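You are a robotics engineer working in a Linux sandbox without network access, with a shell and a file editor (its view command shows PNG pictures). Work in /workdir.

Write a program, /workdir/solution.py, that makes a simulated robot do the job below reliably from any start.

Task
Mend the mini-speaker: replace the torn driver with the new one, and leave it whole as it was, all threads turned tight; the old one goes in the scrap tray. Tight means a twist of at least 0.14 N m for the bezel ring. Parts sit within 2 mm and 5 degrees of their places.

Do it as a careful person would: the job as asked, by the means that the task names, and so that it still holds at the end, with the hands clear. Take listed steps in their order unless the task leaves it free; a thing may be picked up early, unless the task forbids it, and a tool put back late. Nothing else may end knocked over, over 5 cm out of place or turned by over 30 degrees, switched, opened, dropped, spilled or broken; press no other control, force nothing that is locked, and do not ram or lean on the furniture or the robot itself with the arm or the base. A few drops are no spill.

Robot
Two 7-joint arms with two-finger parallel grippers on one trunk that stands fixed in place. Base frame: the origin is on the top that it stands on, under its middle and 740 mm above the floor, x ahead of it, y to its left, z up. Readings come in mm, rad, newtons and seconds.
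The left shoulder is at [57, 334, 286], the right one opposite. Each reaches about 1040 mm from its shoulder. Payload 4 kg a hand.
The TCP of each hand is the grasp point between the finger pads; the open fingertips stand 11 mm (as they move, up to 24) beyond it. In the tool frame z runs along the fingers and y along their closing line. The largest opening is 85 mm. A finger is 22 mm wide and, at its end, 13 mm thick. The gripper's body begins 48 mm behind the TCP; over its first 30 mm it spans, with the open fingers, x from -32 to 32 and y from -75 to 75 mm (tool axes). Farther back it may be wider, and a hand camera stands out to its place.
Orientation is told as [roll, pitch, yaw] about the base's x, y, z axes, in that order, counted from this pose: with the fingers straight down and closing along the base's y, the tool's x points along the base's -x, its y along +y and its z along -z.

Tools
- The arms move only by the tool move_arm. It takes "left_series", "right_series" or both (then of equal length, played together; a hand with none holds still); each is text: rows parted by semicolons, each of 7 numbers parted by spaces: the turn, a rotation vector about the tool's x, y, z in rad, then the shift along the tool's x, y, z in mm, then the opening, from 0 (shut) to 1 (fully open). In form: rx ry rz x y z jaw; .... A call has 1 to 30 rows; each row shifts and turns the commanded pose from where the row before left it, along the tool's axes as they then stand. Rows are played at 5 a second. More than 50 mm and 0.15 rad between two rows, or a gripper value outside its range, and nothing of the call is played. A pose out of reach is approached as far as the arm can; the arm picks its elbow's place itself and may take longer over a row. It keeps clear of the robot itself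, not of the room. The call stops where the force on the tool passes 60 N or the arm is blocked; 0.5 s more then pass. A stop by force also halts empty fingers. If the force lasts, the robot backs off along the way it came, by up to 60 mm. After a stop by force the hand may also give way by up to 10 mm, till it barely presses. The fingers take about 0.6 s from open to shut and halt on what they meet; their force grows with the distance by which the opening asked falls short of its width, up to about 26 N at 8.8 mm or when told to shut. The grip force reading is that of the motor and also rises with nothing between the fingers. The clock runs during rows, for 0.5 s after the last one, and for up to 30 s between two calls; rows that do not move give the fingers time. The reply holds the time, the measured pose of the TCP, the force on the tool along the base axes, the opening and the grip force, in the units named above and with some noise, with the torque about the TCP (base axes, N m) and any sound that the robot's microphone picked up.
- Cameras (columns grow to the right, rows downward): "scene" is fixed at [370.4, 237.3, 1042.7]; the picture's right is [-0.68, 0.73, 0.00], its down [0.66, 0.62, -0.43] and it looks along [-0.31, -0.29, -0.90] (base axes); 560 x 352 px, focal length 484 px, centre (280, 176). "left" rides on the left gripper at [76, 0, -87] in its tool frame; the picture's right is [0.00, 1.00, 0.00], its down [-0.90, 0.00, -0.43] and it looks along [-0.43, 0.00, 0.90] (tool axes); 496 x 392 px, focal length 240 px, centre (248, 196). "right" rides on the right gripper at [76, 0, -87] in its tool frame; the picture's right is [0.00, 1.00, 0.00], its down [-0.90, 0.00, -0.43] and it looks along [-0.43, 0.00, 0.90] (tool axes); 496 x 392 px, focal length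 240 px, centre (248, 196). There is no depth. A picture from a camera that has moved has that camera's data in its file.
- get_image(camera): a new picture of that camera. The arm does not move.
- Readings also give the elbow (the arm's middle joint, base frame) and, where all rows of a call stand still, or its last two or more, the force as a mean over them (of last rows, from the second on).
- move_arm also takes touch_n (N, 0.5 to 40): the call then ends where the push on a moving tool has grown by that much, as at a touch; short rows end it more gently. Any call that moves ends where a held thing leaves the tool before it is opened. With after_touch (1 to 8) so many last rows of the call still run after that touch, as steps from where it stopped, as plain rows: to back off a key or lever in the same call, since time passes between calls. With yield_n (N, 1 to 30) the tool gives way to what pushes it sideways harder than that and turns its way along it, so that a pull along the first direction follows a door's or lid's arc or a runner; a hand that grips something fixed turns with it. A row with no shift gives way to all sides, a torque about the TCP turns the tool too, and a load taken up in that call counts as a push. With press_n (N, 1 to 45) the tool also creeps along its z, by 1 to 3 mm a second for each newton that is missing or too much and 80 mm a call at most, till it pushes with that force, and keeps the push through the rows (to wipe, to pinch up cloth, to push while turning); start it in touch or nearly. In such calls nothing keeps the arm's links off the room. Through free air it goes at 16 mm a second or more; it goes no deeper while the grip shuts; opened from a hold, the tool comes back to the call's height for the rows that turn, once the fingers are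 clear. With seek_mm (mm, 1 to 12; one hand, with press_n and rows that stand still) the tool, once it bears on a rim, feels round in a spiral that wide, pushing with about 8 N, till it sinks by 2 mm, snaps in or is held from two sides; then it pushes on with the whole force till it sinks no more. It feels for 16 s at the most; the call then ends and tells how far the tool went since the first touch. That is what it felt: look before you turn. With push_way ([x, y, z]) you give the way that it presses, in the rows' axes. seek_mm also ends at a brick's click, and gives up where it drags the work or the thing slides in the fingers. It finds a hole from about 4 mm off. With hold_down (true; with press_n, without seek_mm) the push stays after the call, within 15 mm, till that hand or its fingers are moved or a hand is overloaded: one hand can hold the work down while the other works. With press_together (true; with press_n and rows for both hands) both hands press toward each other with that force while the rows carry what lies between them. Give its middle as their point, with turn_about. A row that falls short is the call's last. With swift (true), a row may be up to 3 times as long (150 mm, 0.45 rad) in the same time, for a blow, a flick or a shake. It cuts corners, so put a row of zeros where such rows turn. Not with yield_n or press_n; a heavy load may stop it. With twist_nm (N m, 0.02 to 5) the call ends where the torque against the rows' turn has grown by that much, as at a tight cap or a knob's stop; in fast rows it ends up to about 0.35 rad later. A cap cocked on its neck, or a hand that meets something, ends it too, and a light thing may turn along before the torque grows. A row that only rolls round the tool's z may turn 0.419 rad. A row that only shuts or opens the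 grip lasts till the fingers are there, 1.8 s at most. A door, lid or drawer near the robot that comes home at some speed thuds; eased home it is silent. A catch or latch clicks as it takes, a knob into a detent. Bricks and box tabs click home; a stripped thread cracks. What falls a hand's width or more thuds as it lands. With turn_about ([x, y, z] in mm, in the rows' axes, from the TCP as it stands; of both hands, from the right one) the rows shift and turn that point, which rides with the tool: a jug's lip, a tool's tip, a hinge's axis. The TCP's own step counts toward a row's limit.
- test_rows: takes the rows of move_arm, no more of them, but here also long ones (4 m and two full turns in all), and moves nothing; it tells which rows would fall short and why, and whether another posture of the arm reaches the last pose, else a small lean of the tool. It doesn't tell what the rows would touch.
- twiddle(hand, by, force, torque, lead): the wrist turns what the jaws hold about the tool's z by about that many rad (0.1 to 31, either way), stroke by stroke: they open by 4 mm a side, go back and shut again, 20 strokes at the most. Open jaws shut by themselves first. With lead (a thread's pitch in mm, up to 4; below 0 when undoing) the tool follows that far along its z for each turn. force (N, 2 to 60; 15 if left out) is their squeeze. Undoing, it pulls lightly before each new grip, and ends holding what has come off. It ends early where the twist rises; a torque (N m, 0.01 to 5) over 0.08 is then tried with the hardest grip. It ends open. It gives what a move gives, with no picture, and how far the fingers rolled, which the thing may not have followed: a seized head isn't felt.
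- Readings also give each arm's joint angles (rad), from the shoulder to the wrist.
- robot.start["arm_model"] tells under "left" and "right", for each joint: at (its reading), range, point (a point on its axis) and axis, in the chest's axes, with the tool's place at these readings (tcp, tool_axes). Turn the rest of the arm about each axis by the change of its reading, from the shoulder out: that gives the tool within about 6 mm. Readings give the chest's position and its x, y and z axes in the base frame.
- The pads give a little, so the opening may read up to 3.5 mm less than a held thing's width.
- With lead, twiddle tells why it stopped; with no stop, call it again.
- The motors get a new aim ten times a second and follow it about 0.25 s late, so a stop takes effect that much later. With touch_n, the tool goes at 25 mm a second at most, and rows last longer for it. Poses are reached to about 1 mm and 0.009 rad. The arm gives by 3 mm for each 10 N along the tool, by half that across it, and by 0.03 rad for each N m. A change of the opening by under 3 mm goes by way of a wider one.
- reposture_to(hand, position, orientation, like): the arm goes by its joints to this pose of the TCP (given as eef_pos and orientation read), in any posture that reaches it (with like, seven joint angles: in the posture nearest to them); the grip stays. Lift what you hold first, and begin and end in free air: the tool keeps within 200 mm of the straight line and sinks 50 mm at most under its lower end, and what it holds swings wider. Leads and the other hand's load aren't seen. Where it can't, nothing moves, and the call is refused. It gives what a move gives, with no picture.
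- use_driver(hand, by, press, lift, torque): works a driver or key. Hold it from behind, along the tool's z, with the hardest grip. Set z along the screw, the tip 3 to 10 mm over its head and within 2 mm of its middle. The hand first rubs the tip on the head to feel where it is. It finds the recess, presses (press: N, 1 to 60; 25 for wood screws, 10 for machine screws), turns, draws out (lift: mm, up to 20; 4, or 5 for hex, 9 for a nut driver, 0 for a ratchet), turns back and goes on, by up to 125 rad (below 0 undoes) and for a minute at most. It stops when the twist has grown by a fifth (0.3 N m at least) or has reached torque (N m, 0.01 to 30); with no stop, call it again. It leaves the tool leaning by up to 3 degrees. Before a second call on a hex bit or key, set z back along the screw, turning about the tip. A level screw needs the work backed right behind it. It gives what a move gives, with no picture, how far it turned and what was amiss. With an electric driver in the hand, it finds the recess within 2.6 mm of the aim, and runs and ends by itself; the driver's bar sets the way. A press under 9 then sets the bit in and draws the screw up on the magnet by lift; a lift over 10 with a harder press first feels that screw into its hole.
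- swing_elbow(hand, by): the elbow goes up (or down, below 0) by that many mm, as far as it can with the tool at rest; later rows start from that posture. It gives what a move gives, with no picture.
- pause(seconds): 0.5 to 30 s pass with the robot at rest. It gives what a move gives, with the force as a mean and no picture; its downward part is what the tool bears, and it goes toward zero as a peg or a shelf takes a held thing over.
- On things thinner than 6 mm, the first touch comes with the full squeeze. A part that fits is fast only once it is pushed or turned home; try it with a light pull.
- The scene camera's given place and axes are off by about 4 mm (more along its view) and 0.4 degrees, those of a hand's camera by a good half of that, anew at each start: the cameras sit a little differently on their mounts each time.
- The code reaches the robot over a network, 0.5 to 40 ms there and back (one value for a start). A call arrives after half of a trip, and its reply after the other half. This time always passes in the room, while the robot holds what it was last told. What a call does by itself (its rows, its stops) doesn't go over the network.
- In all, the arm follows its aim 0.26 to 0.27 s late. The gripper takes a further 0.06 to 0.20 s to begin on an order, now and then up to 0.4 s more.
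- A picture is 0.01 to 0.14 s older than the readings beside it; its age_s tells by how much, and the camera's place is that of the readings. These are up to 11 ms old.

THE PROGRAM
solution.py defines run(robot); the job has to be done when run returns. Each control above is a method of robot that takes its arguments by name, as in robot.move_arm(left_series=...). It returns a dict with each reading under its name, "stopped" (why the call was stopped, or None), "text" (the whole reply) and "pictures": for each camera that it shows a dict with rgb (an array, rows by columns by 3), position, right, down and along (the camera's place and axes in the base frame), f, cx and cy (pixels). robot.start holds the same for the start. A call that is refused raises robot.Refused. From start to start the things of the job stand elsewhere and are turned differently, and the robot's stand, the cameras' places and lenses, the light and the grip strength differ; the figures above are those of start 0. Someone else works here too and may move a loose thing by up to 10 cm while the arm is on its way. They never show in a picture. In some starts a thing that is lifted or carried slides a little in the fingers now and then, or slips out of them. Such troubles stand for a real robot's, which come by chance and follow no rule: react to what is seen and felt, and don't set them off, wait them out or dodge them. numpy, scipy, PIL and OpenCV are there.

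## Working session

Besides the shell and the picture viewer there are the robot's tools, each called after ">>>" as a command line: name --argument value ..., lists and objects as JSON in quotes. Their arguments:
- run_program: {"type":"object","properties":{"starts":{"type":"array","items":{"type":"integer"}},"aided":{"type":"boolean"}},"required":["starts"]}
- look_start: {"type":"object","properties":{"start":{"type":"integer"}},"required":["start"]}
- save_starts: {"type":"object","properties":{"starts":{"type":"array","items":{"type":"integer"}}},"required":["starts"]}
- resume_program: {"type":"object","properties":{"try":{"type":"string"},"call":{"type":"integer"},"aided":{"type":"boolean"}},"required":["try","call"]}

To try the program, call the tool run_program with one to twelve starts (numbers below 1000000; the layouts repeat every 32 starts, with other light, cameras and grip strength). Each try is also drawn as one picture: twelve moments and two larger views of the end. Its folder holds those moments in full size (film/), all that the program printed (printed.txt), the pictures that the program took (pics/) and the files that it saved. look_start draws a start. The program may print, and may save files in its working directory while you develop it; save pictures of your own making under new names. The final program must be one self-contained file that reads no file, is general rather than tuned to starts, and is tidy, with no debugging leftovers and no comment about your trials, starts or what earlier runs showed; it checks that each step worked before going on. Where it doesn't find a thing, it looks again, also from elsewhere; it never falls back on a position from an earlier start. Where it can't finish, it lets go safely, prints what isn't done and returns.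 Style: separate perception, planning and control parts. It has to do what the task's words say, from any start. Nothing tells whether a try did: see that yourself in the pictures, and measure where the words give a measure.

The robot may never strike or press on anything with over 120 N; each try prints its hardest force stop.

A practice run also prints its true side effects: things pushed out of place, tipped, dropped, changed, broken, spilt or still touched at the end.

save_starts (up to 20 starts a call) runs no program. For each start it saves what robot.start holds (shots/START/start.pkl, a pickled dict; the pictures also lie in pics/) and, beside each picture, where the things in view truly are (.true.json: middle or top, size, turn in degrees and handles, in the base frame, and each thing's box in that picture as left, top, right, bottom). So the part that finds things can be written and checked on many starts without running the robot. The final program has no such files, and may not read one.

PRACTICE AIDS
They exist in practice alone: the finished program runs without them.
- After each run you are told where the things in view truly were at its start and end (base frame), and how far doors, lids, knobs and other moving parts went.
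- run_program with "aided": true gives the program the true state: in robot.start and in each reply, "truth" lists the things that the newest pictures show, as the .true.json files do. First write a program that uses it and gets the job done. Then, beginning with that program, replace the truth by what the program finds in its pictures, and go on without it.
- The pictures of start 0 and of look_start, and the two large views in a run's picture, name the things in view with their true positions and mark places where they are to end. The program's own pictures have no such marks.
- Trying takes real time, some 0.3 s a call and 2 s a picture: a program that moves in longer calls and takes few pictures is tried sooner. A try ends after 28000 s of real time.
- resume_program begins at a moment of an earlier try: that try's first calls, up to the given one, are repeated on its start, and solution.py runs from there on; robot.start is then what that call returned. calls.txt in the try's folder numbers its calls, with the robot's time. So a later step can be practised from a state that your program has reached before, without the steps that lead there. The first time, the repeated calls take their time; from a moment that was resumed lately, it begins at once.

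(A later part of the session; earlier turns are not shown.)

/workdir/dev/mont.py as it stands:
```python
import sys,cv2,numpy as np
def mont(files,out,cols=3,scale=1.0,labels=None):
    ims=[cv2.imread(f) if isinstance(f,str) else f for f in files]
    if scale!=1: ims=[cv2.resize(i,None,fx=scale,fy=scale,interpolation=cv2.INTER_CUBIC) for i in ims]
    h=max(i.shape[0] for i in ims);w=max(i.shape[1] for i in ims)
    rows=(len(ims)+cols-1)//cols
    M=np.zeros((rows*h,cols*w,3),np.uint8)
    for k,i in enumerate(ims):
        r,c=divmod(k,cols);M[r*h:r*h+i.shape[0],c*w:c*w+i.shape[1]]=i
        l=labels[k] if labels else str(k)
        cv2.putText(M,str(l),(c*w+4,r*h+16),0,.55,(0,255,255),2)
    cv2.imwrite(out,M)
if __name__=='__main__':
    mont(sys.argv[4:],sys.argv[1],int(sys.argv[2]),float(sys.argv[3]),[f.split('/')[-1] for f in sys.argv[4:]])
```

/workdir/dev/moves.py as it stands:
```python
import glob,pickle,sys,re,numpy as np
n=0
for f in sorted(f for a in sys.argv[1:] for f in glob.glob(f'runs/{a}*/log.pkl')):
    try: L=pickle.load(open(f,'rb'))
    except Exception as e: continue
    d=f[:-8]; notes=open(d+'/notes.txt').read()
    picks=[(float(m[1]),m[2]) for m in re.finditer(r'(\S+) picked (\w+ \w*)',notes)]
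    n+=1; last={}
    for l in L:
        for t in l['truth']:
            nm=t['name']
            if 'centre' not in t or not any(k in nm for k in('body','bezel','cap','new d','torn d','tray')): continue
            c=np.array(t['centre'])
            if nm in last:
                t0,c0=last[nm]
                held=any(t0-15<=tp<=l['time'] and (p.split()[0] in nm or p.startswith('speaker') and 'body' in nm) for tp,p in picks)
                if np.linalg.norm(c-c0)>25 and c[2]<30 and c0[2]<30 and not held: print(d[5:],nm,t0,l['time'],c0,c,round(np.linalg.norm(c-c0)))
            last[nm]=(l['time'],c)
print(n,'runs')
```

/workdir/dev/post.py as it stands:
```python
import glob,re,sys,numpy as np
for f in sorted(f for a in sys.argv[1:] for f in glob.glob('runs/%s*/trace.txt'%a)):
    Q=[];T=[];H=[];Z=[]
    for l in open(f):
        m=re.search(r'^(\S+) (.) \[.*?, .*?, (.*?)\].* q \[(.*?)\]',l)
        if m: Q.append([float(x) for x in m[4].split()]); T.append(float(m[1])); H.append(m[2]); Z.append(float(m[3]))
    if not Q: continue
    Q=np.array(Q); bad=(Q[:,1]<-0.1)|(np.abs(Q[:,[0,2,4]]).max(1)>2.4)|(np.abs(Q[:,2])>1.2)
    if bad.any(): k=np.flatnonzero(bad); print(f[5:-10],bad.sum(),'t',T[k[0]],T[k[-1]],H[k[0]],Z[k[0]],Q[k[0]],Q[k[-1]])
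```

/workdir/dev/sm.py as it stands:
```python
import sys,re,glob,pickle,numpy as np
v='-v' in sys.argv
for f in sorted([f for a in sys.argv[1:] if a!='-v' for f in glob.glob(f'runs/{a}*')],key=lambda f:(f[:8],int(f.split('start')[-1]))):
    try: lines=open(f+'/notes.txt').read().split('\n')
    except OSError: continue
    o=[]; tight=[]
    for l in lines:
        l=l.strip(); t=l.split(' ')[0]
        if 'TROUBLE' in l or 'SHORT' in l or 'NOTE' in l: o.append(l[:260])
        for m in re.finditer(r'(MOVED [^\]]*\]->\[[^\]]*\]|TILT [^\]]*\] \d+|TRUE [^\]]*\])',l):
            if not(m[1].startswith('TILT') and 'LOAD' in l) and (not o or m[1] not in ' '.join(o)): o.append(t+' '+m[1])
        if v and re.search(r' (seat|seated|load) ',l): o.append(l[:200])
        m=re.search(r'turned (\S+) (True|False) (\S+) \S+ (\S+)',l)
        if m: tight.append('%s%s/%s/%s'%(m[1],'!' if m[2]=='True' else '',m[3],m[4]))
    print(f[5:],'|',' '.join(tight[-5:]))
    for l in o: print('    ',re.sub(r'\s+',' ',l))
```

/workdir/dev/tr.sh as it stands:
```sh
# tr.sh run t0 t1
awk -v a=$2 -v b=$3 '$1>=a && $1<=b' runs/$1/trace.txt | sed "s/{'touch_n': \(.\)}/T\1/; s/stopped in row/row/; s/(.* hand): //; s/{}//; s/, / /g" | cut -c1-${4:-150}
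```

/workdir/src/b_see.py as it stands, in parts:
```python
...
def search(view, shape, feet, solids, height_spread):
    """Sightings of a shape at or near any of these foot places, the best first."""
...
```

```bash
cd /workdir; python3 dev/sm.py 042 | grep -v -e "TRUE" -e "MOVED mini" -e "end th"; python3 dev/post.py 042; python3 dev/moves.py 042
```

```text
042_start0 | -0.33/0.05/3.18 -2.26!/0.03/0.94 -0.01!/0.02/0.94 0.01!/0.04/0.94 -0.01!/0.02/0.94
     262.4 TROUBLE the hand has no room to grip the new driver ['run', 'work', '_hbring', 'grip_pose', 'best_pose']
     262.4 TROUBLE the hand has no room to grip the new driver ['run', 'work', '_hbring', 'grip_pose', 'best_pose']
     262.4 TROUBLE the hand has no room to grip the new driver ['run', 'work', '_hbring', 'grip_pose', 'best_pose']
     262.4 TROUBLE the hand has no room to grip the new driver ['run', 'work', '_hbring', 'grip_pose', 'best_pose']
     262.4 TROUBLE the hand has no room to grip the new driver ['run', 'work', '_hbring', 'grip_pose', 'best_pose']
     262.4 NOTE hard new driver [129.37 265.62 0. ] [131.46 263.12 40.95 0. -0.34 -4.01] 5.33
     301.7 MOVED new driver [ 38. 110. 14.]->[129. 266. 14.]
     301.7 NOTE hard placed [1.482, 0.782, 0.298, 1.513, -0.714, 0.805, -1.663]
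     527.6 NOTE holds 0.01 0.01 True 0.94
042_start1 | -0.20/0.06/1.71 -0.08!/0.03/1.64 -0.00!/0.06/1.64 0.00!/-0.03/1.66 0.00!/0.02/1.64
     24.9 NOTE tangled [ 418.9 -298.1 422.1 0. -0. -1.57] [-0.606, 0.185, -0.866, 1.353, 0.143, 1.665, 1.333]
     28.6 NOTE untangled [ 419.9 -300.1 419.6 0. 0. -1.57] [0.033, 0.115, -0.054, 1.375, 0.007, 1.651, 1.484]
     269.4 NOTE hard bezel ring [138.84 275.6 0. ] [140.12 273.38 29.77 0. -0.34 -4.19] 5.51
     302.2 NOTE hard placed [1.258, 0.791, -0.094, 1.518, -0.304, 0.613, -2.138]
     437.4 TROUBLE the bezel ring does not go into its seat ['run', 'work', '_hbring', 'bring', 'seat']
     600.5 NOTE holds 0.00 0.20 False 1.71
     636.1 NOTE holds 0.00 0.00 True 1.64
042_start2 | 1.30/-0.05/1.29 3.06/0.01/4.33 4.37/-0.02/8.67 4.36/-0.04/13.00 1.71/-0.04/14.70
     255.0 TROUBLE the torn driver slipped from the fingers ['work', '_hbring', 'bring', 'pick', 'check_grip']
     277.4 TROUBLE the torn driver slipped from the fingers ['bring', 'lay_in_tray', 'go', 'follow_route', 'check_grip']
     280.4 TILT torn driver [108.0, -133.0, 14.0] 180
     302.1 TROUBLE the torn driver was not found ['run', 'work', '_hbring', 'bring', 'find']
     327.5 TROUBLE the torn driver was not found ['run', 'work', '_hbring', 'bring', 'find']
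     354.9 TROUBLE the torn driver was not found ['run', 'work', '_hbring', 'bring', 'find']
     385.2 TROUBLE the torn driver was not found ['run', 'work', '_hbring', 'bring', 'find']
     412.1 TROUBLE the torn driver was not found ['run', 'work', '_hbring', 'bring', 'find']
     438.8 TROUBLE the torn driver was not found ['run', 'work', '_hbring', 'bring', 'find']
     465.7 TROUBLE the torn driver was not found ['run', 'work', '_hbring', 'bring', 'find']
     493.4 TROUBLE the torn driver was not found ['run', 'work', '_hbring', 'bring', 'find']
     521.5 TROUBLE the torn driver was not found ['run', 'work', '_hbring', 'bring', 'find']
042_start3 | -0.33/0.00/4.00 -2.23!/-0.03/1.80 -0.01!/-0.05/1.78 0.01!/-0.03/1.80 -0.01!/0.00/1.80
     248.1 TROUBLE the hand has no room to grip the mesh cap ['run', 'work', '_hbring', 'grip_pose', 'best_pose']
     248.1 TROUBLE the hand has no room to grip the mesh cap ['run', 'work', '_hbring', 'grip_pose', 'best_pose']
     248.1 TROUBLE the hand has no room to grip the mesh cap ['run', 'work', '_hbring', 'grip_pose', 'best_pose']
     248.1 NOTE hard mesh cap [ 91.28 -244.26 0. ] [ 95.09 -241.06 26.31 0. -0.51 3.84] 5.11
     290.0 NOTE hard placed [1.548, 0.813, 0.473, 1.676, -1.162, 0.913, -1.086]
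     516.7 NOTE holds 0.01 0.01 True 1.80
042_start4 | 1.30/-0.03/1.29 3.06/0.00/4.31 4.37/-0.04/8.66 4.36/0.00/13.02 1.72/-0.01/14.73
     247.3 TROUBLE the hand has no room to grip the mesh cap ['run', 'work', '_hbring', 'grip_pose', 'best_pose']
     247.3 NOTE hard mesh cap [ 79.25 -239.56 0. ] [ 80.85 -236.79 26.08 0. -0.34 4.19] 5.62
     283.5 NOTE hard placed [1.625, 0.728, 0.326, 1.712, -0.81, 0.609, -1.801]
     336.0 TROUBLE the fingers did not close on the mesh cap ['run', 'work', '_hbring', 'bring', 'pick']
     369.1 TROUBLE the mesh cap was not found ['run', 'work', '_hbring', 'bring', 'find']
     392.0 TROUBLE the mesh cap was not found ['run', 'work', '_hbring', 'bring', 'find']
     417.5 TROUBLE the mesh cap was not found ['run', 'work', '_hbring', 'bring', 'find']
     444.1 TROUBLE the mesh cap was not found ['run', 'work', '_hbring', 'bring', 'find']
     469.0 TROUBLE the mesh cap was not found ['run', 'work', '_hbring', 'bring', 'find']
     496.4 TROUBLE the mesh cap was not found ['run', 'work', '_hbring', 'bring', 'find']
     524.0 TROUBLE the mesh cap was not found ['run', 'work', '_hbring', 'bring', 'find']
     554.2 TROUBLE the mesh cap was not found ['run', 'work', '_hbring', 'bring', 'find']
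     584.4 TROUBLE the mesh cap was not found ['run', 'work', '_hbring', 'bring', 'find']
     614.6 TROUBLE the mesh cap was not found ['run', 'work', '_hbring', 'bring', 'find']
042_start5 | -0.34/0.04/2.01 -2.12!/-0.01/-0.07 -0.01!/-0.04/-0.09 0.00!/0.05/-0.07 -0.01!/0.03/-0.09
     255.2 TROUBLE the hand has no room to grip the mesh cap ['run', 'work', '_hbring', 'grip_pose', 'best_pose']
     255.2 TROUBLE the hand has no room to grip the mesh cap ['run', 'work', '_hbring', 'grip_pose', 'best_pose']
     255.2 TROUBLE the hand has no room to grip the mesh cap ['run', 'work', '_hbring', 'grip_pose', 'best_pose']
     255.2 TROUBLE the hand has no room to grip the mesh cap ['run', 'work', '_hbring', 'grip_pose', 'best_pose']
     255.2 NOTE hard mesh cap [ 61.16 -236.9 0. ] [ 64.36 -233.1 26.31 0. -0.51 4.01] 5.37
     297.0 NOTE hard placed [1.73, 0.785, 0.597, 1.824, -1.36, 0.831, -1.133]
     401.2 TROUBLE the fingers did not close on the mesh cap ['run', 'work', '_hbring', 'bring', 'pick']
     623.1 NOTE holds 0.00 0.01 True -0.09
042_start6 | -0.33/0.03/2.39 -0.69!/0.02/1.68 -0.21!/-0.01/1.50 0.00!/-0.02/1.50 -0.04!/-0.06/1.47
     266.2 TROUBLE the hand has no room to grip the mesh cap ['run', 'work', '_hbring', 'grip_pose', 'best_pose']
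     266.2 NOTE hard mesh cap [ 81.18 -238.89 0. ] [ 84.38 -235.08 26.31 0. -0.51 4.01] 5.32
     298.4 NOTE hard placed [1.19, 0.735, -0.169, 1.777, -0.757, 0.449, -1.513]
     512.7 NOTE holds 0.00 0.04 True 1.47
042_start7 | 1.30/-0.04/1.29 3.06/-0.03/4.35 4.37/-0.01/8.66 4.36/-0.07/12.97 1.70/-0.08/14.64
     236.3 TROUBLE the hand has no room to grip the mesh cap ['run', 'work', '_hbring', 'grip_pose', 'best_pose']
     236.3 TROUBLE the hand has no room to grip the mesh cap ['run', 'work', '_hbring', 'grip_pose', 'best_pose']
     236.3 TROUBLE the hand has no room to grip the mesh cap ['run', 'work', '_hbring', 'grip_pose', 'best_pose']
     236.3 TROUBLE the hand has no room to grip the mesh cap ['run', 'work', '_hbring', 'grip_pose', 'best_pose']
     236.3 TROUBLE the hand has no room to grip the mesh cap ['run', 'work', '_hbring', 'grip_pose', 'best_pose']
     236.3 TROUBLE the hand has no room to grip the mesh cap ['run', 'work', '_hbring', 'grip_pose', 'best_pose']
     236.3 TROUBLE the hand has no room to grip the mesh cap ['run', 'work', '_hbring', 'grip_pose', 'best_pose']
     236.3 TROUBLE the hand has no room to grip the mesh cap ['run', 'work', '_hbring', 'grip_pose', 'best_pose']
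     236.3 TROUBLE the hand has no room to grip the mesh cap ['run', 'work', '_hbring', 'grip_pose', 'best_pose']
     236.3 TROUBLE the hand has no room to grip the mesh cap ['run', 'work', '_hbring', 'grip_pose', 'best_pose']
     236.3 TROUBLE the hand has no room to grip the mesh cap ['run', 'work', '_hbring', 'grip_pose', 'best_pose']
     236.3 TROUBLE the hand has no room to grip the mesh cap ['run', 'work', '_hbring', 'grip_pose', 'best_pose']
     236.3 NOTE hard mesh cap [ 139.54 -293.32 0. ] [ 144.44 -292.45 26.31 0. -0.51 3.32] 4.52
     284.1 NOTE hard placed [1.314, 1.049, 0.283, 1.035, -0.77, 1.318, -1.031]
     322.2 TROUBLE the hand has no room to grip the mesh cap ['bring', 'pick', 'grip_at', 'grip_pose', 'best_pose']
     329.9 TROUBLE the hand has no room to grip the mesh cap ['bring', 'pick', 'grip_at', 'grip_pose', 'best_pose']
     337.4 TROUBLE the hand has no room to grip the mesh cap ['bring', 'pick', 'grip_at', 'grip_pose', 'best_pose']
     345.3 TROUBLE the hand has no room to grip the mesh cap ['bring', 'pick', 'grip_at', 'grip_pose', 'best_pose']
     353.9 TROUBLE the hand has no room to grip the mesh cap ['bring', 'pick', 'grip_at', 'grip_pose', 'best_pose']
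     362.4 TROUBLE the hand has no room to grip the mesh cap ['bring', 'pick', 'grip_at', 'grip_pose', 'best_pose']
     370.9 TROUBLE the hand has no room to grip the mesh cap ['bring', 'pick', 'grip_at', 'grip_pose', 'best_pose']
     379.1 TROUBLE the hand has no room to grip the mesh cap ['bring', 'pick', 'grip_at', 'grip_pose', 'best_pose']
     387.8 TROUBLE the hand has no room to grip the mesh cap ['bring', 'pick', 'grip_at', 'grip_pose', 'best_pose']
     396.0 TROUBLE the hand has no room to grip the mesh cap ['bring', 'pick', 'grip_at', 'grip_pose', 'best_pose']
     404.4 TROUBLE the hand has no room to grip the mesh cap ['bring', 'pick', 'grip_at', 'grip_pose', 'best_pose']
042_start8 | 1.30/-0.06/1.27 3.07/-0.07/4.35 4.36/0.04/8.66 4.37/-0.01/12.97 1.71/-0.05/14.68
     3.0 NOTE tangled [ 420.3 -300.1 420.8 0. 0. -1.57] [2.169, -0.236, 1.84, 1.4, 0.227, 1.674, 1.272]
     9.0 NOTE untangled [ 420. -300.7 419.9 0. 0. -1.57] [0.112, 0.112, 0.044, 1.379, -0.009, 1.649, 1.501]
     243.3 TROUBLE the hand has no room to grip the bezel ring ['run', 'work', '_hbring', 'grip_pose', 'best_pose']
     243.3 TROUBLE the hand has no room to grip the bezel ring ['run', 'work', '_hbring', 'grip_pose', 'best_pose']
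     243.3 TROUBLE the hand has no room to grip the bezel ring ['run', 'work', '_hbring', 'grip_pose', 'best_pose']
     243.3 TROUBLE the hand has no room to grip the bezel ring ['run', 'work', '_hbring', 'grip_pose', 'best_pose']
     243.3 NOTE hard bezel ring [ 145.84 -272.14 0. ] [ 147.11 -269.93 29.77 0. -0.34 4.19] 5.50
     290.6 NOTE hard placed [1.688, 0.86, 0.667, 1.553, -1.04, 0.888, -1.609]
     368.2 TILT mesh cap [143.0, -36.0, 69.0] 8
     403.5 TROUBLE the bezel ring does not go into its seat ['run', 'work', '_hbring', 'bring', 'seat']
     420.2 TILT mesh cap [143.0, -35.0, 69.0] 9
     456.2 TROUBLE the bezel ring does not go into its seat ['run', 'work', '_hbring', 'bring', 'seat']
     472.3 TILT mesh cap [143.0, -35.0, 68.0] 11
     504.0 TROUBLE the bezel ring does not go into its seat ['run', 'work', '_hbring', 'bring', 'seat']
     519.4 TILT mesh cap [143.0, -34.0, 68.0] 12
     551.6 TROUBLE the bezel ring does not go into its seat ['run', 'work', '_hbring', 'bring', 'seat']
     567.9 TILT mesh cap [143.0, -34.0, 68.0] 13
     603.9 TROUBLE the bezel ring does not go into its seat ['run', 'work', '_hbring', 'bring', 'seat']
     620.1 TILT mesh cap [143.0, -33.0, 68.0] 14
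     649.4 TROUBLE the bezel ring does not go into its seat ['run', 'work', '_hbring', 'bring', 'seat']
     665.0 TILT mesh cap [143.0, -33.0, 68.0] 15
     701.3 TROUBLE the bezel ring does not go into its seat ['run', 'work', '_hbring', 'bring', 'seat']
     717.2 TILT mesh cap [143.0, -33.0, 68.0] 16
     748.1 TROUBLE the bezel ring does not go into its seat ['run', 'work', '_hbring', 'bring', 'seat']
     796.4 TROUBLE the bezel ring does not go into its seat ['run', 'work', '_hbring', 'bring', 'seat']
     846.1 TROUBLE the bezel ring does not go into its seat ['run', 'work', '_hbring', 'bring', 'seat']
     889.2 TROUBLE the bezel ring does not go into its seat ['run', 'work', '_hbring', 'bring', 'seat']
     903.6 TILT mesh cap [142.0, -33.0, 68.0] 16
042_start9 | -0.33/0.06/2.39 -2.21!/0.00/0.21 -0.01!/0.04/0.21 0.00!/0.01/0.21 -0.01!/0.00/0.21
     280.2 TROUBLE the hand has no room to grip the bezel ring ['run', 'work', '_hbring', 'grip_pose', 'best_pose']
     280.2 NOTE hard bezel ring [ 82.87 -239.88 0. ] [ 85.46 -236.79 30.13 0. -0.51 4.01] 5.33
     320.6 NOTE hard placed [1.473, 0.731, 0.262, 1.777, -1.112, 0.663, -1.26]
     463.2 TROUBLE the bezel ring does not go into its seat ['run', 'work', '_hbring', 'bring', 'seat']
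     648.2 NOTE holds 0.00 0.01 True 0.21
042_start10 | 1.31/-0.05/1.29 3.05/-0.01/4.35 4.36/0.00/8.67 4.36/-0.06/13.02 1.72/-0.01/14.73
     248.9 TROUBLE the hand has no room to grip the bezel ring ['run', 'work', '_hbring', 'grip_pose', 'best_pose']
     248.9 TROUBLE the hand has no room to grip the bezel ring ['run', 'work', '_hbring', 'grip_pose', 'best_pose']
     248.9 NOTE hard bezel ring [ 6.6 -235.51 0. ] [ 7.98 -231.72 30.13 0. 0.51 1.22] 2.80
     285.8 NOTE hard placed [1.429, 0.67, -0.204, 1.929, -0.469, 0.087, 0.813]
     351.9 TROUBLE the hand has no room to grip the bezel ring ['hover_over', '<lambda>', 'grip_at', 'grip_pose', 'best_pose']
     356.0 TROUBLE the hand has no room to grip the bezel ring ['hover_over', '<lambda>', 'grip_at', 'grip_pose', 'best_pose']
     360.1 TROUBLE the hand has no room to grip the bezel ring ['hover_over', '<lambda>', 'grip_at', 'grip_pose', 'best_pose']
     364.4 TROUBLE the hand has no room to grip the bezel ring ['hover_over', '<lambda>', 'grip_at', 'grip_pose', 'best_pose']
     368.9 TROUBLE the hand has no room to grip the bezel ring ['hover_over', '<lambda>', 'grip_at', 'grip_pose', 'best_pose']
     373.1 TROUBLE the hand has no room to grip the bezel ring ['hover_over', '<lambda>', 'grip_at', 'grip_pose', 'best_pose']
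     377.3 TROUBLE the hand has no room to grip the bezel ring ['hover_over', '<lambda>', 'grip_at', 'grip_pose', 'best_pose']
     381.4 TROUBLE the hand has no room to grip the bezel ring ['hover_over', '<lambda>', 'grip_at', 'grip_pose', 'best_pose']
     386.1 TROUBLE the hand has no room to grip the bezel ring ['hover_over', '<lambda>', 'grip_at', 'grip_pose', 'best_pose']
     390.4 TROUBLE the hand has no room to grip the bezel ring ['hover_over', '<lambda>', 'grip_at', 'grip_pose', 'best_pose']
     394.6 TROUBLE the hand has no room to grip the bezel ring ['hover_over', '<lambda>', 'grip_at', 'grip_pose', 'best_pose']
042_start20 | -1.46/0.02/3.26 -0.97!/-0.01/2.29 -0.25!/0.02/2.04 0.01!/0.01/2.06 -0.00!/0.01/2.06
     292.6 TROUBLE the torn driver slipped from the fingers ['bring', 'lay_in_tray', 'go', 'follow_route', 'check_grip']
     326.8 TROUBLE the hand has no room to grip the mesh cap ['run', 'work', '_hbring', 'grip_pose', 'best_pose']
     326.8 TROUBLE the hand has no room to grip the mesh cap ['run', 'work', '_hbring', 'grip_pose', 'best_pose']
     326.8 TROUBLE the hand has no room to grip the mesh cap ['run', 'work', '_hbring', 'grip_pose', 'best_pose']
     326.8 TROUBLE the hand has no room to grip the mesh cap ['run', 'work', '_hbring', 'grip_pose', 'best_pose']
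     326.8 NOTE hard mesh cap [ 90.74 235.71 0. ] [ 92.79 233.26 26.08 0. -0.34 -4.01] 5.39
     365.4 NOTE hard placed [1.41, 0.726, 0.08, 1.669, -0.588, 0.62, -1.768]
     674.9 NOTE holds 0.01 0.00 True 2.06
042_start1 9 t 19.6 356.4 r 196.5 [-0.7 -0.7 -1.5  2.  -0.7  1.2 -0.9] [-0.4  0.8 -1.7  1.7  0.3  1.5  1.5]
042_start6 32 t 80.9 140.5 l 114.3 [ 0.5  0.8 -1.3  2.2  1.   1.   1.6] [ 0.5  0.7 -1.3  2.2  0.9  0.9  1.7]
042_start8 1 t 3.0 3.0 r 420.8 [ 2.2 -0.2  1.8  1.4  0.2  1.7  1.3] [ 2.2 -0.2  1.8  1.4  0.2  1.7  1.3]
042_start2 mesh cap 261.9 280.4 [ 190. -100.    5.] [230. -84.   5.] 43
042_start4 mesh cap 327.1 340.2 [  78. -240.    5.] [  25. -270.    5.] 61
042_start5 mesh cap 393.2 405.5 [  61. -238.    5.] [ 144. -258.    5.] 85
042_start8 mesh cap 334.2 339.4 [241.  10.   5.] [201. -73.   5.] 92
042_start9 mesh cap 374.3 380.6 [ 191. -100.    5.] [202. -33.   5.] 68
12 runs
```

```bash
cd /workdir; awk '$1>205 && $1<290' runs/042_start2/notes.txt | cut -c1-260; sh dev/tr.sh 042_start2 243 282 220 | sed 's/el [0-9]* q \[[^]]*\]//'
```

```text
 208.9 set down bezel ring -0.10 True
 215.2 look 15 spea [ 170.7 -202.6   -0. ] err [-0.3  0.4] beze [ 280.1 -199.9    0. ] err [0.1 0.1]
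 215.2 done lay the bezel ring aside
 219.4 look 16 new  [  53.7 -154.5    0. ] err [-0.3  0.5] spea [ 170.8 -202.7   -0. ] err [-0.2  0.3] beze [ 280.  -200.1   -0. ] err [-0.  -0.1]
 226.2 picked mesh cap 47.30
 234.2 set down mesh cap -0.10 True
 239.2 look 17 new  [  54.  -154.4    0. ] err [-0.   0.6] mesh [189.7 -99.6  -0. ] err [-0.3  0.4]
 239.2 done lay the mesh cap aside
 243.3 look 18 new  [  53.7 -154.2    0. ] err [-0.3  0.8] spea [ 170.8 -202.5   -0. ] err [-0.2  0.5] beze [ 280.2 -199.5   -0. ] err [0.2 0.5] mesh [189.5 -99.4  -0. ] err [-0.5  0.6]
 255.0 picked torn driver 0.00
 255.0 TROUBLE the torn driver slipped from the fingers ['work', '_hbring', 'bring', 'pick', 'check_grip']
 258.4 seated torn driver [-0.02  0.04  0.9 ] 1.00 0.00
 258.4 look 19 new  [  53.9 -154.4    0. ] err [-0.1  0.6] spea [ 170.8 -202.9   -0. ] err [-0.2  0.1] beze [ 280.1 -199.9    0. ] err [0.1 0.1] mesh [189.7 -99.7  -0. ] err [-0.3  0.3]
 261.9 look 20 new  [  53.9 -154.4    0. ] err [-0.1  0.6] spea [ 170.9 -202.8   -0. ] err [-0.1  0.2] beze [ 280.2 -199.8    0. ] err [0.2 0.2] mesh [189.8 -99.5  -0. ] err [-0.2  0.5]
 272.4 picked torn driver 46.80
 277.4 TROUBLE the torn driver slipped from the fingers ['bring', 'lay_in_tray', 'go', 'follow_route', 'check_grip']
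 280.4 look 21 torn LOST tray [120. 110.] TRUE torn driver [ 108. -133.   14.] TILT torn driver [108.0, -133.0, 14.0] 180
 284.3 look 22 new  [  47.1 -158.9   -0. ] err [0.1 0.1] spea [ 171.1 -202.7    0. ] err [ 0.1 -0.7] beze [ 280.2 -199.7   -0. ] err [0.2 0.3] mesh [230.5 -83.   -0. ] err [0.5 1. ] torn LOST tray [121. 111.] TRUE torn driver [ 108. -133.   14.] TILT torn driv
 289.0 look 23 new  [  46.8 -158.3   -0. ] err [-0.2  0.7] spea [ 170.9 -201.9    0. ] err [-0.1  0.1] beze [ 279.9 -199.6   -0. ] err [-0.1  0.4] mesh LOST torn LOST tray [121. 109.] TRUE mesh cap [230. -84.   5.] TRUE torn driver [ 108. -133.   14.] TILT tor
243.3 l [171.5 -202.9 126.2] [-0.002 0.005 -0.696] F [-0.5 -0.5 -0.7] M 0.01 w 63.5    
244.6 l [171.4 -203.0 128.2] [0.005 -0.002 -0.696] F [-0.1 -0.2 0.3] M -0.02 w 63.5    
247.0 l [169.4 -203.2 81.0] [0.005 0.0 -0.696] F [0.0 0.3 0.2] M 0.01 w 63.5  T5  
247.9 l [170.6 -203.0 77.1] [-0.007 -0.002 -0.696] F [0.2 0.0 0.0] M -0.01 w 63.5  T4  
248.7 l [171.6 -201.9 77.1] [-0.007 -0.002 -0.696] F [-0.2 -0.8 0.6] M 0.0 w 63.5  T4  
249.4 l [170.6 -202.6 77.6] [-0.002 0.005 -0.705] F [-0.9 -0.4 0.3] M 0.01 w 63.5  T4  
251.1 l [171.0 -202.5 77.3] [0.006 0.002 -0.705] F [-0.8 -0.1 -0.1] M 0.01 w 46.8    
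252.0 l [170.1 -203.4 82.3] [0.006 0.002 -0.705] F [0.8 -0.3 -1.0] M 0.02 w 46.8    
252.9 l [171.1 -203.0 87.2] [-0.002 -0.005 -0.696] F [0.7 -0.4 -0.1] M 0.01 w 46.8    
254.3 l [170.0 -201.3 90.6] [-0.004 0.002 -0.696] F [0.2 0.4 -0.3] M 0.01 w 0.0    
255.0 l [170.3 -201.4 91.1] [-0.004 0.0 -0.696] F [0.3 0.5 0.4] M -0.01 w 0.0   row 1 the held thing left the tool; the commanded pose i 
256.3 l [170.4 -201.3 150.1] [-0.004 0.0 -0.696] F [0.1 -1.0 0.6] M 0.03 w 0.0    
257.6 l [170.2 -201.3 149.9] [-0.004 0.0 -0.696] F [-0.6 -0.3 -0.5] M 0.03 w 85.1    
258.4 l [170.2 -201.3 149.9] [-0.004 0.0 -0.696] F [0.1 -0.1 -0.2] M 0.0 w 85.1    
260.3 l [170.2 -201.3 149.9] [-0.004 0.0 -0.696] F [0.2 -1.2 -0.1] M -0.02 w 63.2    
261.1 l [170.5 -203.4 128.1] [-0.002 0.0 -0.696] F [0.6 0.2 -0.1] M 0.03 w 63.2    
261.9 l [170.5 -203.5 128.1] [-0.004 0.0 -0.696] F [0.1 0.0 0.1] M 0.0 w 63.2    
263.1 l [170.2 -202.3 126.9] [0.003 -0.005 -0.705] F [0.4 0.0 0.2] M 0.02 w 63.2    
265.5 l [171.3 -202.3 80.3] [0.002 0.007 -0.698] F [0.0 -0.2 -0.3] M 0.01 w 63.2  T5  
266.2 l [171.7 -202.9 77.9] [0.002 0.007 -0.698] F [-0.6 -0.2 0.2] M -0.02 w 63.2  T4  
267.0 l [171.3 -203.0 76.9] [0.002 0.007 -0.698] F [0.3 0.1 -0.3] M 0.0 w 63.2  T4  
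268.6 l [171.9 -202.9 77.4] [0.0 0.004 -0.698] F [0.6 -0.2 0.7] M 0.02 w 46.8    
269.6 l [170.9 -202.7 82.1] [0.0 0.002 -0.698] F [0.7 -0.7 -1.0] M 0.01 w 46.8    
270.5 l [170.8 -202.2 86.9] [0.0 0.004 -0.698] F [-0.4 -0.2 -0.1] M 0.0 w 46.8    
271.4 l [171.2 -203.0 91.5] [0.0 0.004 -0.698] F [-0.1 0.4 0.5] M 0.02 w 46.8    
272.4 l [170.1 -203.3 96.1] [0.0 0.002 -0.698] F [0.4 -0.7 -0.6] M 0.02 w 46.8    
273.8 l [169.9 -203.4 127.2] [-0.002 0.002 -0.698] F [-0.5 0.9 -0.4] M 0.02 w 46.8    
275.9 l [136.3 -10.8 125.7] [0.039 0.03 -0.579] F [-0.4 0.5 0.3] M 0.01 w 0.0   row 8 the held thing left the tool; the commanded pose i 
277.4 l [120.6 89.4 127.0] [0.054 0.052 -0.527] F [0.3 0.0 0.3] M -0.01 w 0.0    
278.3 l [120.3 88.7 149.6] [0.056 0.052 -0.529] F [0.2 0.0 0.0] M 0.0 w 0.0    
279.6 l [120.3 89.2 149.6] [0.059 0.058 -0.527] F [0.2 0.1 0.2] M -0.03 w 85.2    
280.4 l [120.3 89.2 149.6] [0.059 0.058 -0.527] F [-0.4 0.0 -0.3] M -0.01 w 85.2    
```

```bash
cd /workdir; awk '$1>275 && $1<328' runs/042_start20/notes.txt | cut -c1-260; sh dev/tr.sh 042_start20 282 296 220 | sed 's/el [0-9]* q \[[^]]*\]//'; echo; awk '$1>325 && $1<425' runs/042_start8/notes.txt | cut -c1-260;  sh dev/tr.sh 042_start8 339 370 220 | sed 's/el [0-9]* q \[[^]]*\]//'
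```

```text
 277.1 look 19 spea [  4.7 192.9  -0. ] err [-0.3  0.9]
 288.4 picked torn driver 46.90
 292.6 TROUBLE the torn driver slipped from the fingers ['bring', 'lay_in_tray', 'go', 'follow_route', 'check_grip']
 295.6 seated torn driver [0.99 1.58 0.12] 0.89 0.00
 295.6 look 20 spea [  5.  195.5   0. ] err [-0.   0.5] new  [222.4 -84.3   0. ] err [0.4 1.7] beze [238.8 250.8   0. ] err [-1.2  0.8] mesh [270.6  11.7  -0. ] err [-0.4  1.7] tray [181. 121.]
 300.1 look 21 spea [  4.9 195.7  -0. ] err [-0.1  0.7]
 311.0 picked torn driver 46.80
 315.8 look 22 mesh [270.9  11.9  -0. ] err [-0.1  1.9] tray [182. 121.] LOAD torn 46.8
 321.8 set down torn driver 0.12 True
 326.8 look 23 mesh [270.7  11.6  -0. ] err [-0.3  1.6] torn [179.7 120.8   4. ] err [-0.3  0.8] tray [182. 120.]
 326.8 TROUBLE the hand has no room to grip the mesh cap ['run', 'work', '_hbring', 'grip_pose', 'best_pose']
 326.8 TROUBLE the hand has no room to grip the mesh cap ['run', 'work', '_hbring', 'grip_pose', 'best_pose']
 326.8 TROUBLE the hand has no room to grip the mesh cap ['run', 'work', '_hbring', 'grip_pose', 'best_pose']
 326.8 TROUBLE the hand has no room to grip the mesh cap ['run', 'work', '_hbring', 'grip_pose', 'best_pose']
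 326.8 NOTE hard mesh cap [ 90.74 235.71   0.  ] [ 92.79 233.26  26.08   0.    -0.34  -4.01] 5.39
282.3 r [5.7 192.9 77.5] [-0.002 0.0 0.178] F [0.1 -1.4 0.3] M 0.03 w 63.7  T4  
283.0 r [4.3 193.1 77.1] [0.0 0.0 0.178] F [-0.3 0.7 0.2] M 0.01 w 63.7  T4  
284.7 r [4.3 193.0 77.3] [0.0 0.0 0.178] F [-0.5 -0.1 -0.4] M 0.0 w 46.9    
285.6 r [5.8 192.9 82.4] [0.0 0.0 0.178] F [0.8 -0.3 1.0] M -0.02 w 46.9    
286.6 r [5.1 193.1 86.7] [-0.002 0.0 0.178] F [0.8 0.0 -0.9] M -0.01 w 46.9    
287.5 r [4.9 192.9 91.2] [0.0 0.008 0.169] F [0.2 -0.8 -0.4] M 0.01 w 46.9    
288.4 r [4.8 192.7 96.4] [-0.002 0.0 0.169] F [0.7 -0.1 -0.1] M 0.01 w 46.9    
289.9 r [3.7 193.8 125.1] [-0.002 0.0 0.169] F [-0.1 0.4 -0.9] M 0.02 w 36.5    
290.9 r [40.7 179.6 126.3] [-0.002 -0.009 0.241] F [3.5 -0.8 -0.3] M 0.01 w 0.0   row 3 the held thing left the tool; the commanded pose  
292.6 r [175.4 120.3 123.8] [0.005 0.003 0.52] F [0.0 -0.7 -0.2] M 0.03 w 0.0    
293.6 r [175.9 120.8 149.1] [0.005 0.003 0.521] F [1.2 -0.1 0.0] M -0.04 w 0.0    
294.9 r [175.2 121.0 149.2] [0.005 0.003 0.521] F [-0.9 0.1 0.5] M -0.02 w 85.2    
295.6 r [175.2 121.0 149.1] [0.005 0.003 0.521] F [-0.3 0.8 -0.4] M 0.01 w 85.2    

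 329.7 seat new driver [-1.29 -0.28  0.1 ] 0.90 47.00
 334.2 look 23 spea [146.5 -39.6  -0. ] err [-0.5 -0.6] mesh [239.8   9.3  -0. ] err [-1.2 -0.7]
 334.2 seated new driver [ 0.15 -0.24  0.56] 0.99 0.00
 334.2 done fit the new driver
 339.4 look 24 mesh [200.6 -73.8  -0. ] err [-0.4 -0.8]
 345.1 look 25 mesh [203.8 -76.8   0. ] err [ 2.8 -3.8]
 353.1 picked mesh cap 46.90
 356.3 look 26 spea [146.4 -39.7  -0. ] err [-0.6 -0.7] LOAD mesh 46.9
 363.9 seat mesh cap [0.76 0.12 2.6 ] 0.40 46.90
 368.2 look 27 spea [146.6 -39.6  -0. ] err [-0.4 -0.6] TILT mesh cap [143.0, -36.0, 69.0] 8
 368.2 seated mesh cap [-0.92  0.44 -0.34] 0.83 0.66
 368.2 done fit the mesh cap
 374.3 look 28 beze [ 146.  -272.8    0. ] err [-1.  -0.8] TILT mesh cap [143.0, -36.0, 69.0] 8
 382.3 picked bezel ring 58.20
 386.4 look 29 spea [146.2 -39.4  -0. ] err [-0.8 -0.4] torn [118.7 103.    4. ] err [-1.3 -0. ] tray [121. 108.] TILT mesh cap [143.0, -36.0, 69.0] 8 LOAD beze 58.2
 395.7 seat bezel ring [-0.21  0.5  21.7 ] 0.10 58.20
 402.5 weight 0.54
 403.5 TROUBLE the bezel ring does not go into its seat ['run', 'work', '_hbring', 'bring', 'seat']
 405.3 look 30 spea [146.4 -39.5  -0. ] err [-0.6 -0.5] torn [118.9 102.9   4. ] err [-1.1 -0.1] tray [121. 108.] TILT mesh cap [143.0, -35.0, 69.0] 9 LOAD beze 58.2
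 414.1 set down bezel ring -0.30 True
 420.2 look 31 beze [ 219.7 -120.2   -0. ] err [-0.3 -0.2] TILT mesh cap [143.0, -35.0, 69.0] 9
 420.2 done lay the bezel ring aside
 423.6 look 32 beze [ 219.7 -120.3   -0. ] err [-0.3 -0.3] TILT mesh cap [143.0, -35.0, 69.0] 9
339.4 l [239.7 8.4 75.1] [0.0 0.007 2.787] F [0.9 0.2 0.0] M -0.02 w 64.5    
342.4 l [238.8 8.5 101.6] [0.002 0.009 2.788] F [-0.1 -0.1 -0.4] M -0.03 w 64.5    
343.5 l [198.2 -73.9 105.7] [-0.003 -0.009 2.447] F [-1.5 -0.4 -0.4] M 0.02 w 64.5    
344.4 l [200.2 -72.4 74.3] [0.005 0.0 2.445] F [-0.7 0.0 -0.7] M -0.01 w 64.5    
345.1 l [200.0 -72.5 74.5] [0.007 0.002 2.445] F [-0.3 1.0 0.4] M 0.0 w 64.5    
346.7 l [204.6 -77.1 72.8] [-0.005 0.0 2.445] F [-0.1 0.4 0.5] M -0.03 w 64.5    
349.0 l [205.8 -77.5 26.2] [-0.005 -0.002 2.445] F [0.1 1.0 -1.1] M -0.03 w 64.5  T5  
349.8 l [203.9 -77.1 23.8] [0.002 0.0 2.44] F [0.5 -0.1 -0.8] M -0.02 w 64.5  T4  
351.4 l [204.1 -77.5 23.6] [0.002 0.0 2.44] F [0.7 0.3 -0.2] M 0.03 w 46.9    
352.2 l [204.3 -77.4 25.9] [0.002 0.0 2.44] F [0.4 -0.7 -0.4] M -0.02 w 46.9    
353.1 l [204.9 -77.4 30.7] [0.002 0.0 2.44] F [-0.4 -0.5 -0.3] M -0.03 w 46.9    
354.4 l [205.0 -78.8 110.3] [0.002 0.0 2.44] F [-1.0 -0.4 0.3] M -0.01 w 46.9    
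355.6 l [146.5 -39.1 138.6] [-0.002 -0.002 2.449] F [-1.0 -1.0 -0.5] M 0.02 w 46.9    
356.3 l [146.5 -39.1 138.6] [-0.002 -0.002 2.449] F [0.1 -0.2 0.0] M -0.02 w 46.9    
357.7 l [146.4 -41.1 107.3] [-0.001 0.0 2.438] F [-1.0 0.5 -0.6] M 0.01 w 46.9    
358.5 l [145.8 -40.6 103.8] [-0.001 0.0 2.438] F [-0.4 0.2 0.3] M 0.0 w 46.9  T3  
359.2 l [147.1 -40.4 101.2] [-0.001 0.0 2.438] F [-0.2 0.6 0.0] M -0.04 w 46.9  T3  
359.9 l [147.1 -40.4 97.9] [0.004 0.007 2.449] F [0.2 0.9 0.1] M -0.01 w 46.9  T3  
360.7 l [146.5 -40.0 95.5] [-0.001 0.0 2.44] F [-0.3 -0.4 -0.9] M -0.02 w 46.9  T3  
361.4 l [146.3 -39.6 93.0] [-0.001 0.0 2.44] F [0.3 -0.1 -0.4] M -0.03 w 46.9  T3  
362.2 l [146.9 -39.9 91.5] [0.0 0.001 2.447] F [-0.7 -0.2 -0.4] M 0.03 w 46.9  T4  
362.9 l [148.0 -40.3 89.3] [-0.002 0.003 2.449] F [0.7 -0.1 1.7] M 0.01 w 46.9  T3  
363.9 l [147.7 -40.1 89.2] [0.0 0.002 2.447] F [-0.6 1.3 0.4] M 0.0 w 46.9  T3 row 1 the force on the tool changed by as much as was as 
364.8 l [147.8 -40.2 89.1] [0.0 0.002 2.447] F [-0.3 0.1 -0.2] M -0.05 w 57.2    
365.7 l [147.6 -39.9 93.6] [0.0 0.002 2.447] F [-0.8 -1.2 -0.2] M -0.01 w 57.2    
366.7 l [147.2 -40.5 100.9] [0.0 0.002 2.447] F [0.2 0.1 -1.0] M 0.0 w 57.2    
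367.4 l [148.9 -38.1 139.7] [0.002 0.002 2.44] F [-0.6 0.5 -0.1] M -0.03 w 57.2    
368.2 l [148.9 -38.4 139.6] [0.0 0.002 2.438] F [0.1 0.9 0.9] M -0.01 w 57.2    
369.9 l [148.9 -38.3 139.5] [0.0 0.002 2.438] F [1.2 1.1 0.3] M -0.03 w 75.2    
```

```bash
cd /workdir; cat dev/show.py; cat > dev/slides.py <<'EOF'
import glob,re,sys,collections,numpy as np
D=collections.defaultdict(list)
for f in sorted(f for a in sys.argv[1:] for f in glob.glob(f'runs/{a}*/notes.txt')):
    for l in open(f):
        m=re.search(r'seat (\w+ \w+) \[\s*(\S+)\s+(\S+)\s+(\S+?)\s*\]',l)
        if m: D[m[1]].append((float(m[4]),f[5:-10]))
        m=re.search(r'set down (\w+ \w+) (\S+) ',l)
        if m: D[m[1]].append((float(m[2]),f[5:-10]))
for k,v in D.items(): print(k,len(v),[(a,b.replace('_start','/')) for a,b in sorted(v) if abs(a)>1.3])
EOF
python3 dev/slides.py 03 04; python3 dev/show.py 042_start8 24 25 27 28
```

```text
import sys,pickle,cv2,numpy as np
sys.path.insert(0,'/workdir/dev')
from mont import mont
L=pickle.load(open('/workdir/runs/%s/log.pkl'%sys.argv[1],'rb')); k=[int(a) for a in sys.argv[2:]]
mont([(255*(L[i]['pic']['rgb'][...,::-1]/255.)**.75).astype('uint8') for i in k],'/workdir/dev/m1.png',min(len(k),3),1.0,k)
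for i in k: print(i,L[i]['time'],L[i]['pose'].round(2),[(t['name'][:8],t['centre'],t.get('tilt',0)) for t in L[i]['truth'] if any(n in t['name'] for n in('body','bezel','cap','new d','torn d'))])
bezel ring 138 [(1.4, '042/3'), (1.41, '039/14'), (2.8, '041/31'), (3.01, '036/22'), (3.01, '042/1'), (3.21, '034/9'), (3.3, '042/9'), (3.89, '038/18'), (5.8, '037/3'), (6.9, '041/29'), (9.2, '038/3'), (14.01, '042/3'), (17.6, '042/6'), (21.49, '042/8'), (21.7, '042/8'), (21.89, '042/8'), (21.99, '042/8'), (22.09, '042/8'), (22.19, '042/8'), (22.29, '042/8'), (22.39, '042/8'), (22.59, '042/8'), (22.59, '042/8'), (22.99, '042/8')]
mesh cap 90 [(-3.0, '041/24'), (-2.9, '041/29'), (-2.8, '039/14'), (-2.5, '038/18'), (-2.5, '041/31'), (-2.2, '042/1'), (-1.9, '037/14'), (-1.4, '042/3'), (1.4, '037/4'), (1.79, '042/6'), (2.32, '042/20'), (2.6, '042/8')]
torn driver 40 [(-1.75, '041/18'), (-1.5, '030/10'), (-1.44, '042/1'), (-1.43, '032/9'), (-1.43, '041/28'), (-1.35, '041/26'), (-1.34, '042/0'), (6.04, '042/5')]
new driver 40 [(1.51, '041/24'), (3.6, '042/3')]
24 339.4 [2.397e+02 8.400e+00 7.510e+01 0.000e+00 1.000e-02 2.790e+00] [('mini-spe', [147.0, -39.0, 27.0], 0), ('new driv', [147.0, -39.0, 53.0], 0), ('mesh cap', [201.0, -73.0, 5.0], 0), ('bezel ri', [147.0, -272.0, 15.0], 0), ('torn dri', [120.0, 103.0, 18.0], 0)]
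25 345.1 [ 2.00e+02 -7.25e+01  7.45e+01  1.00e-02  0.00e+00  2.44e+00] [('mini-spe', [147.0, -39.0, 27.0], 0), ('new driv', [147.0, -39.0, 53.0], 0), ('mesh cap', [201.0, -73.0, 5.0], 0), ('bezel ri', [147.0, -272.0, 15.0], 0), ('torn dri', [120.0, 103.0, 18.0], 0)]
27 368.2 [148.9  -38.4  139.6    0.     0.     2.44] [('mini-spe', [147.0, -39.0, 27.0], 0), ('new driv', [147.0, -39.0, 53.0], 0), ('mesh cap', [143.0, -36.0, 69.0], 8), ('bezel ri', [147.0, -272.0, 15.0], 0), ('torn dri', [120.0, 103.0, 18.0], 0)]
28 374.3 [ 146.9  -271.1    80.4     0.     -0.35    3.66] [('mini-spe', [147.0, -39.0, 27.0], 0), ('new driv', [147.0, -39.0, 53.0], 0), ('mesh cap', [143.0, -36.0, 69.0], 8), ('bezel ri', [147.0, -272.0, 15.0], 0), ('torn dri', [120.0, 103.0, 18.0], 0)]
```

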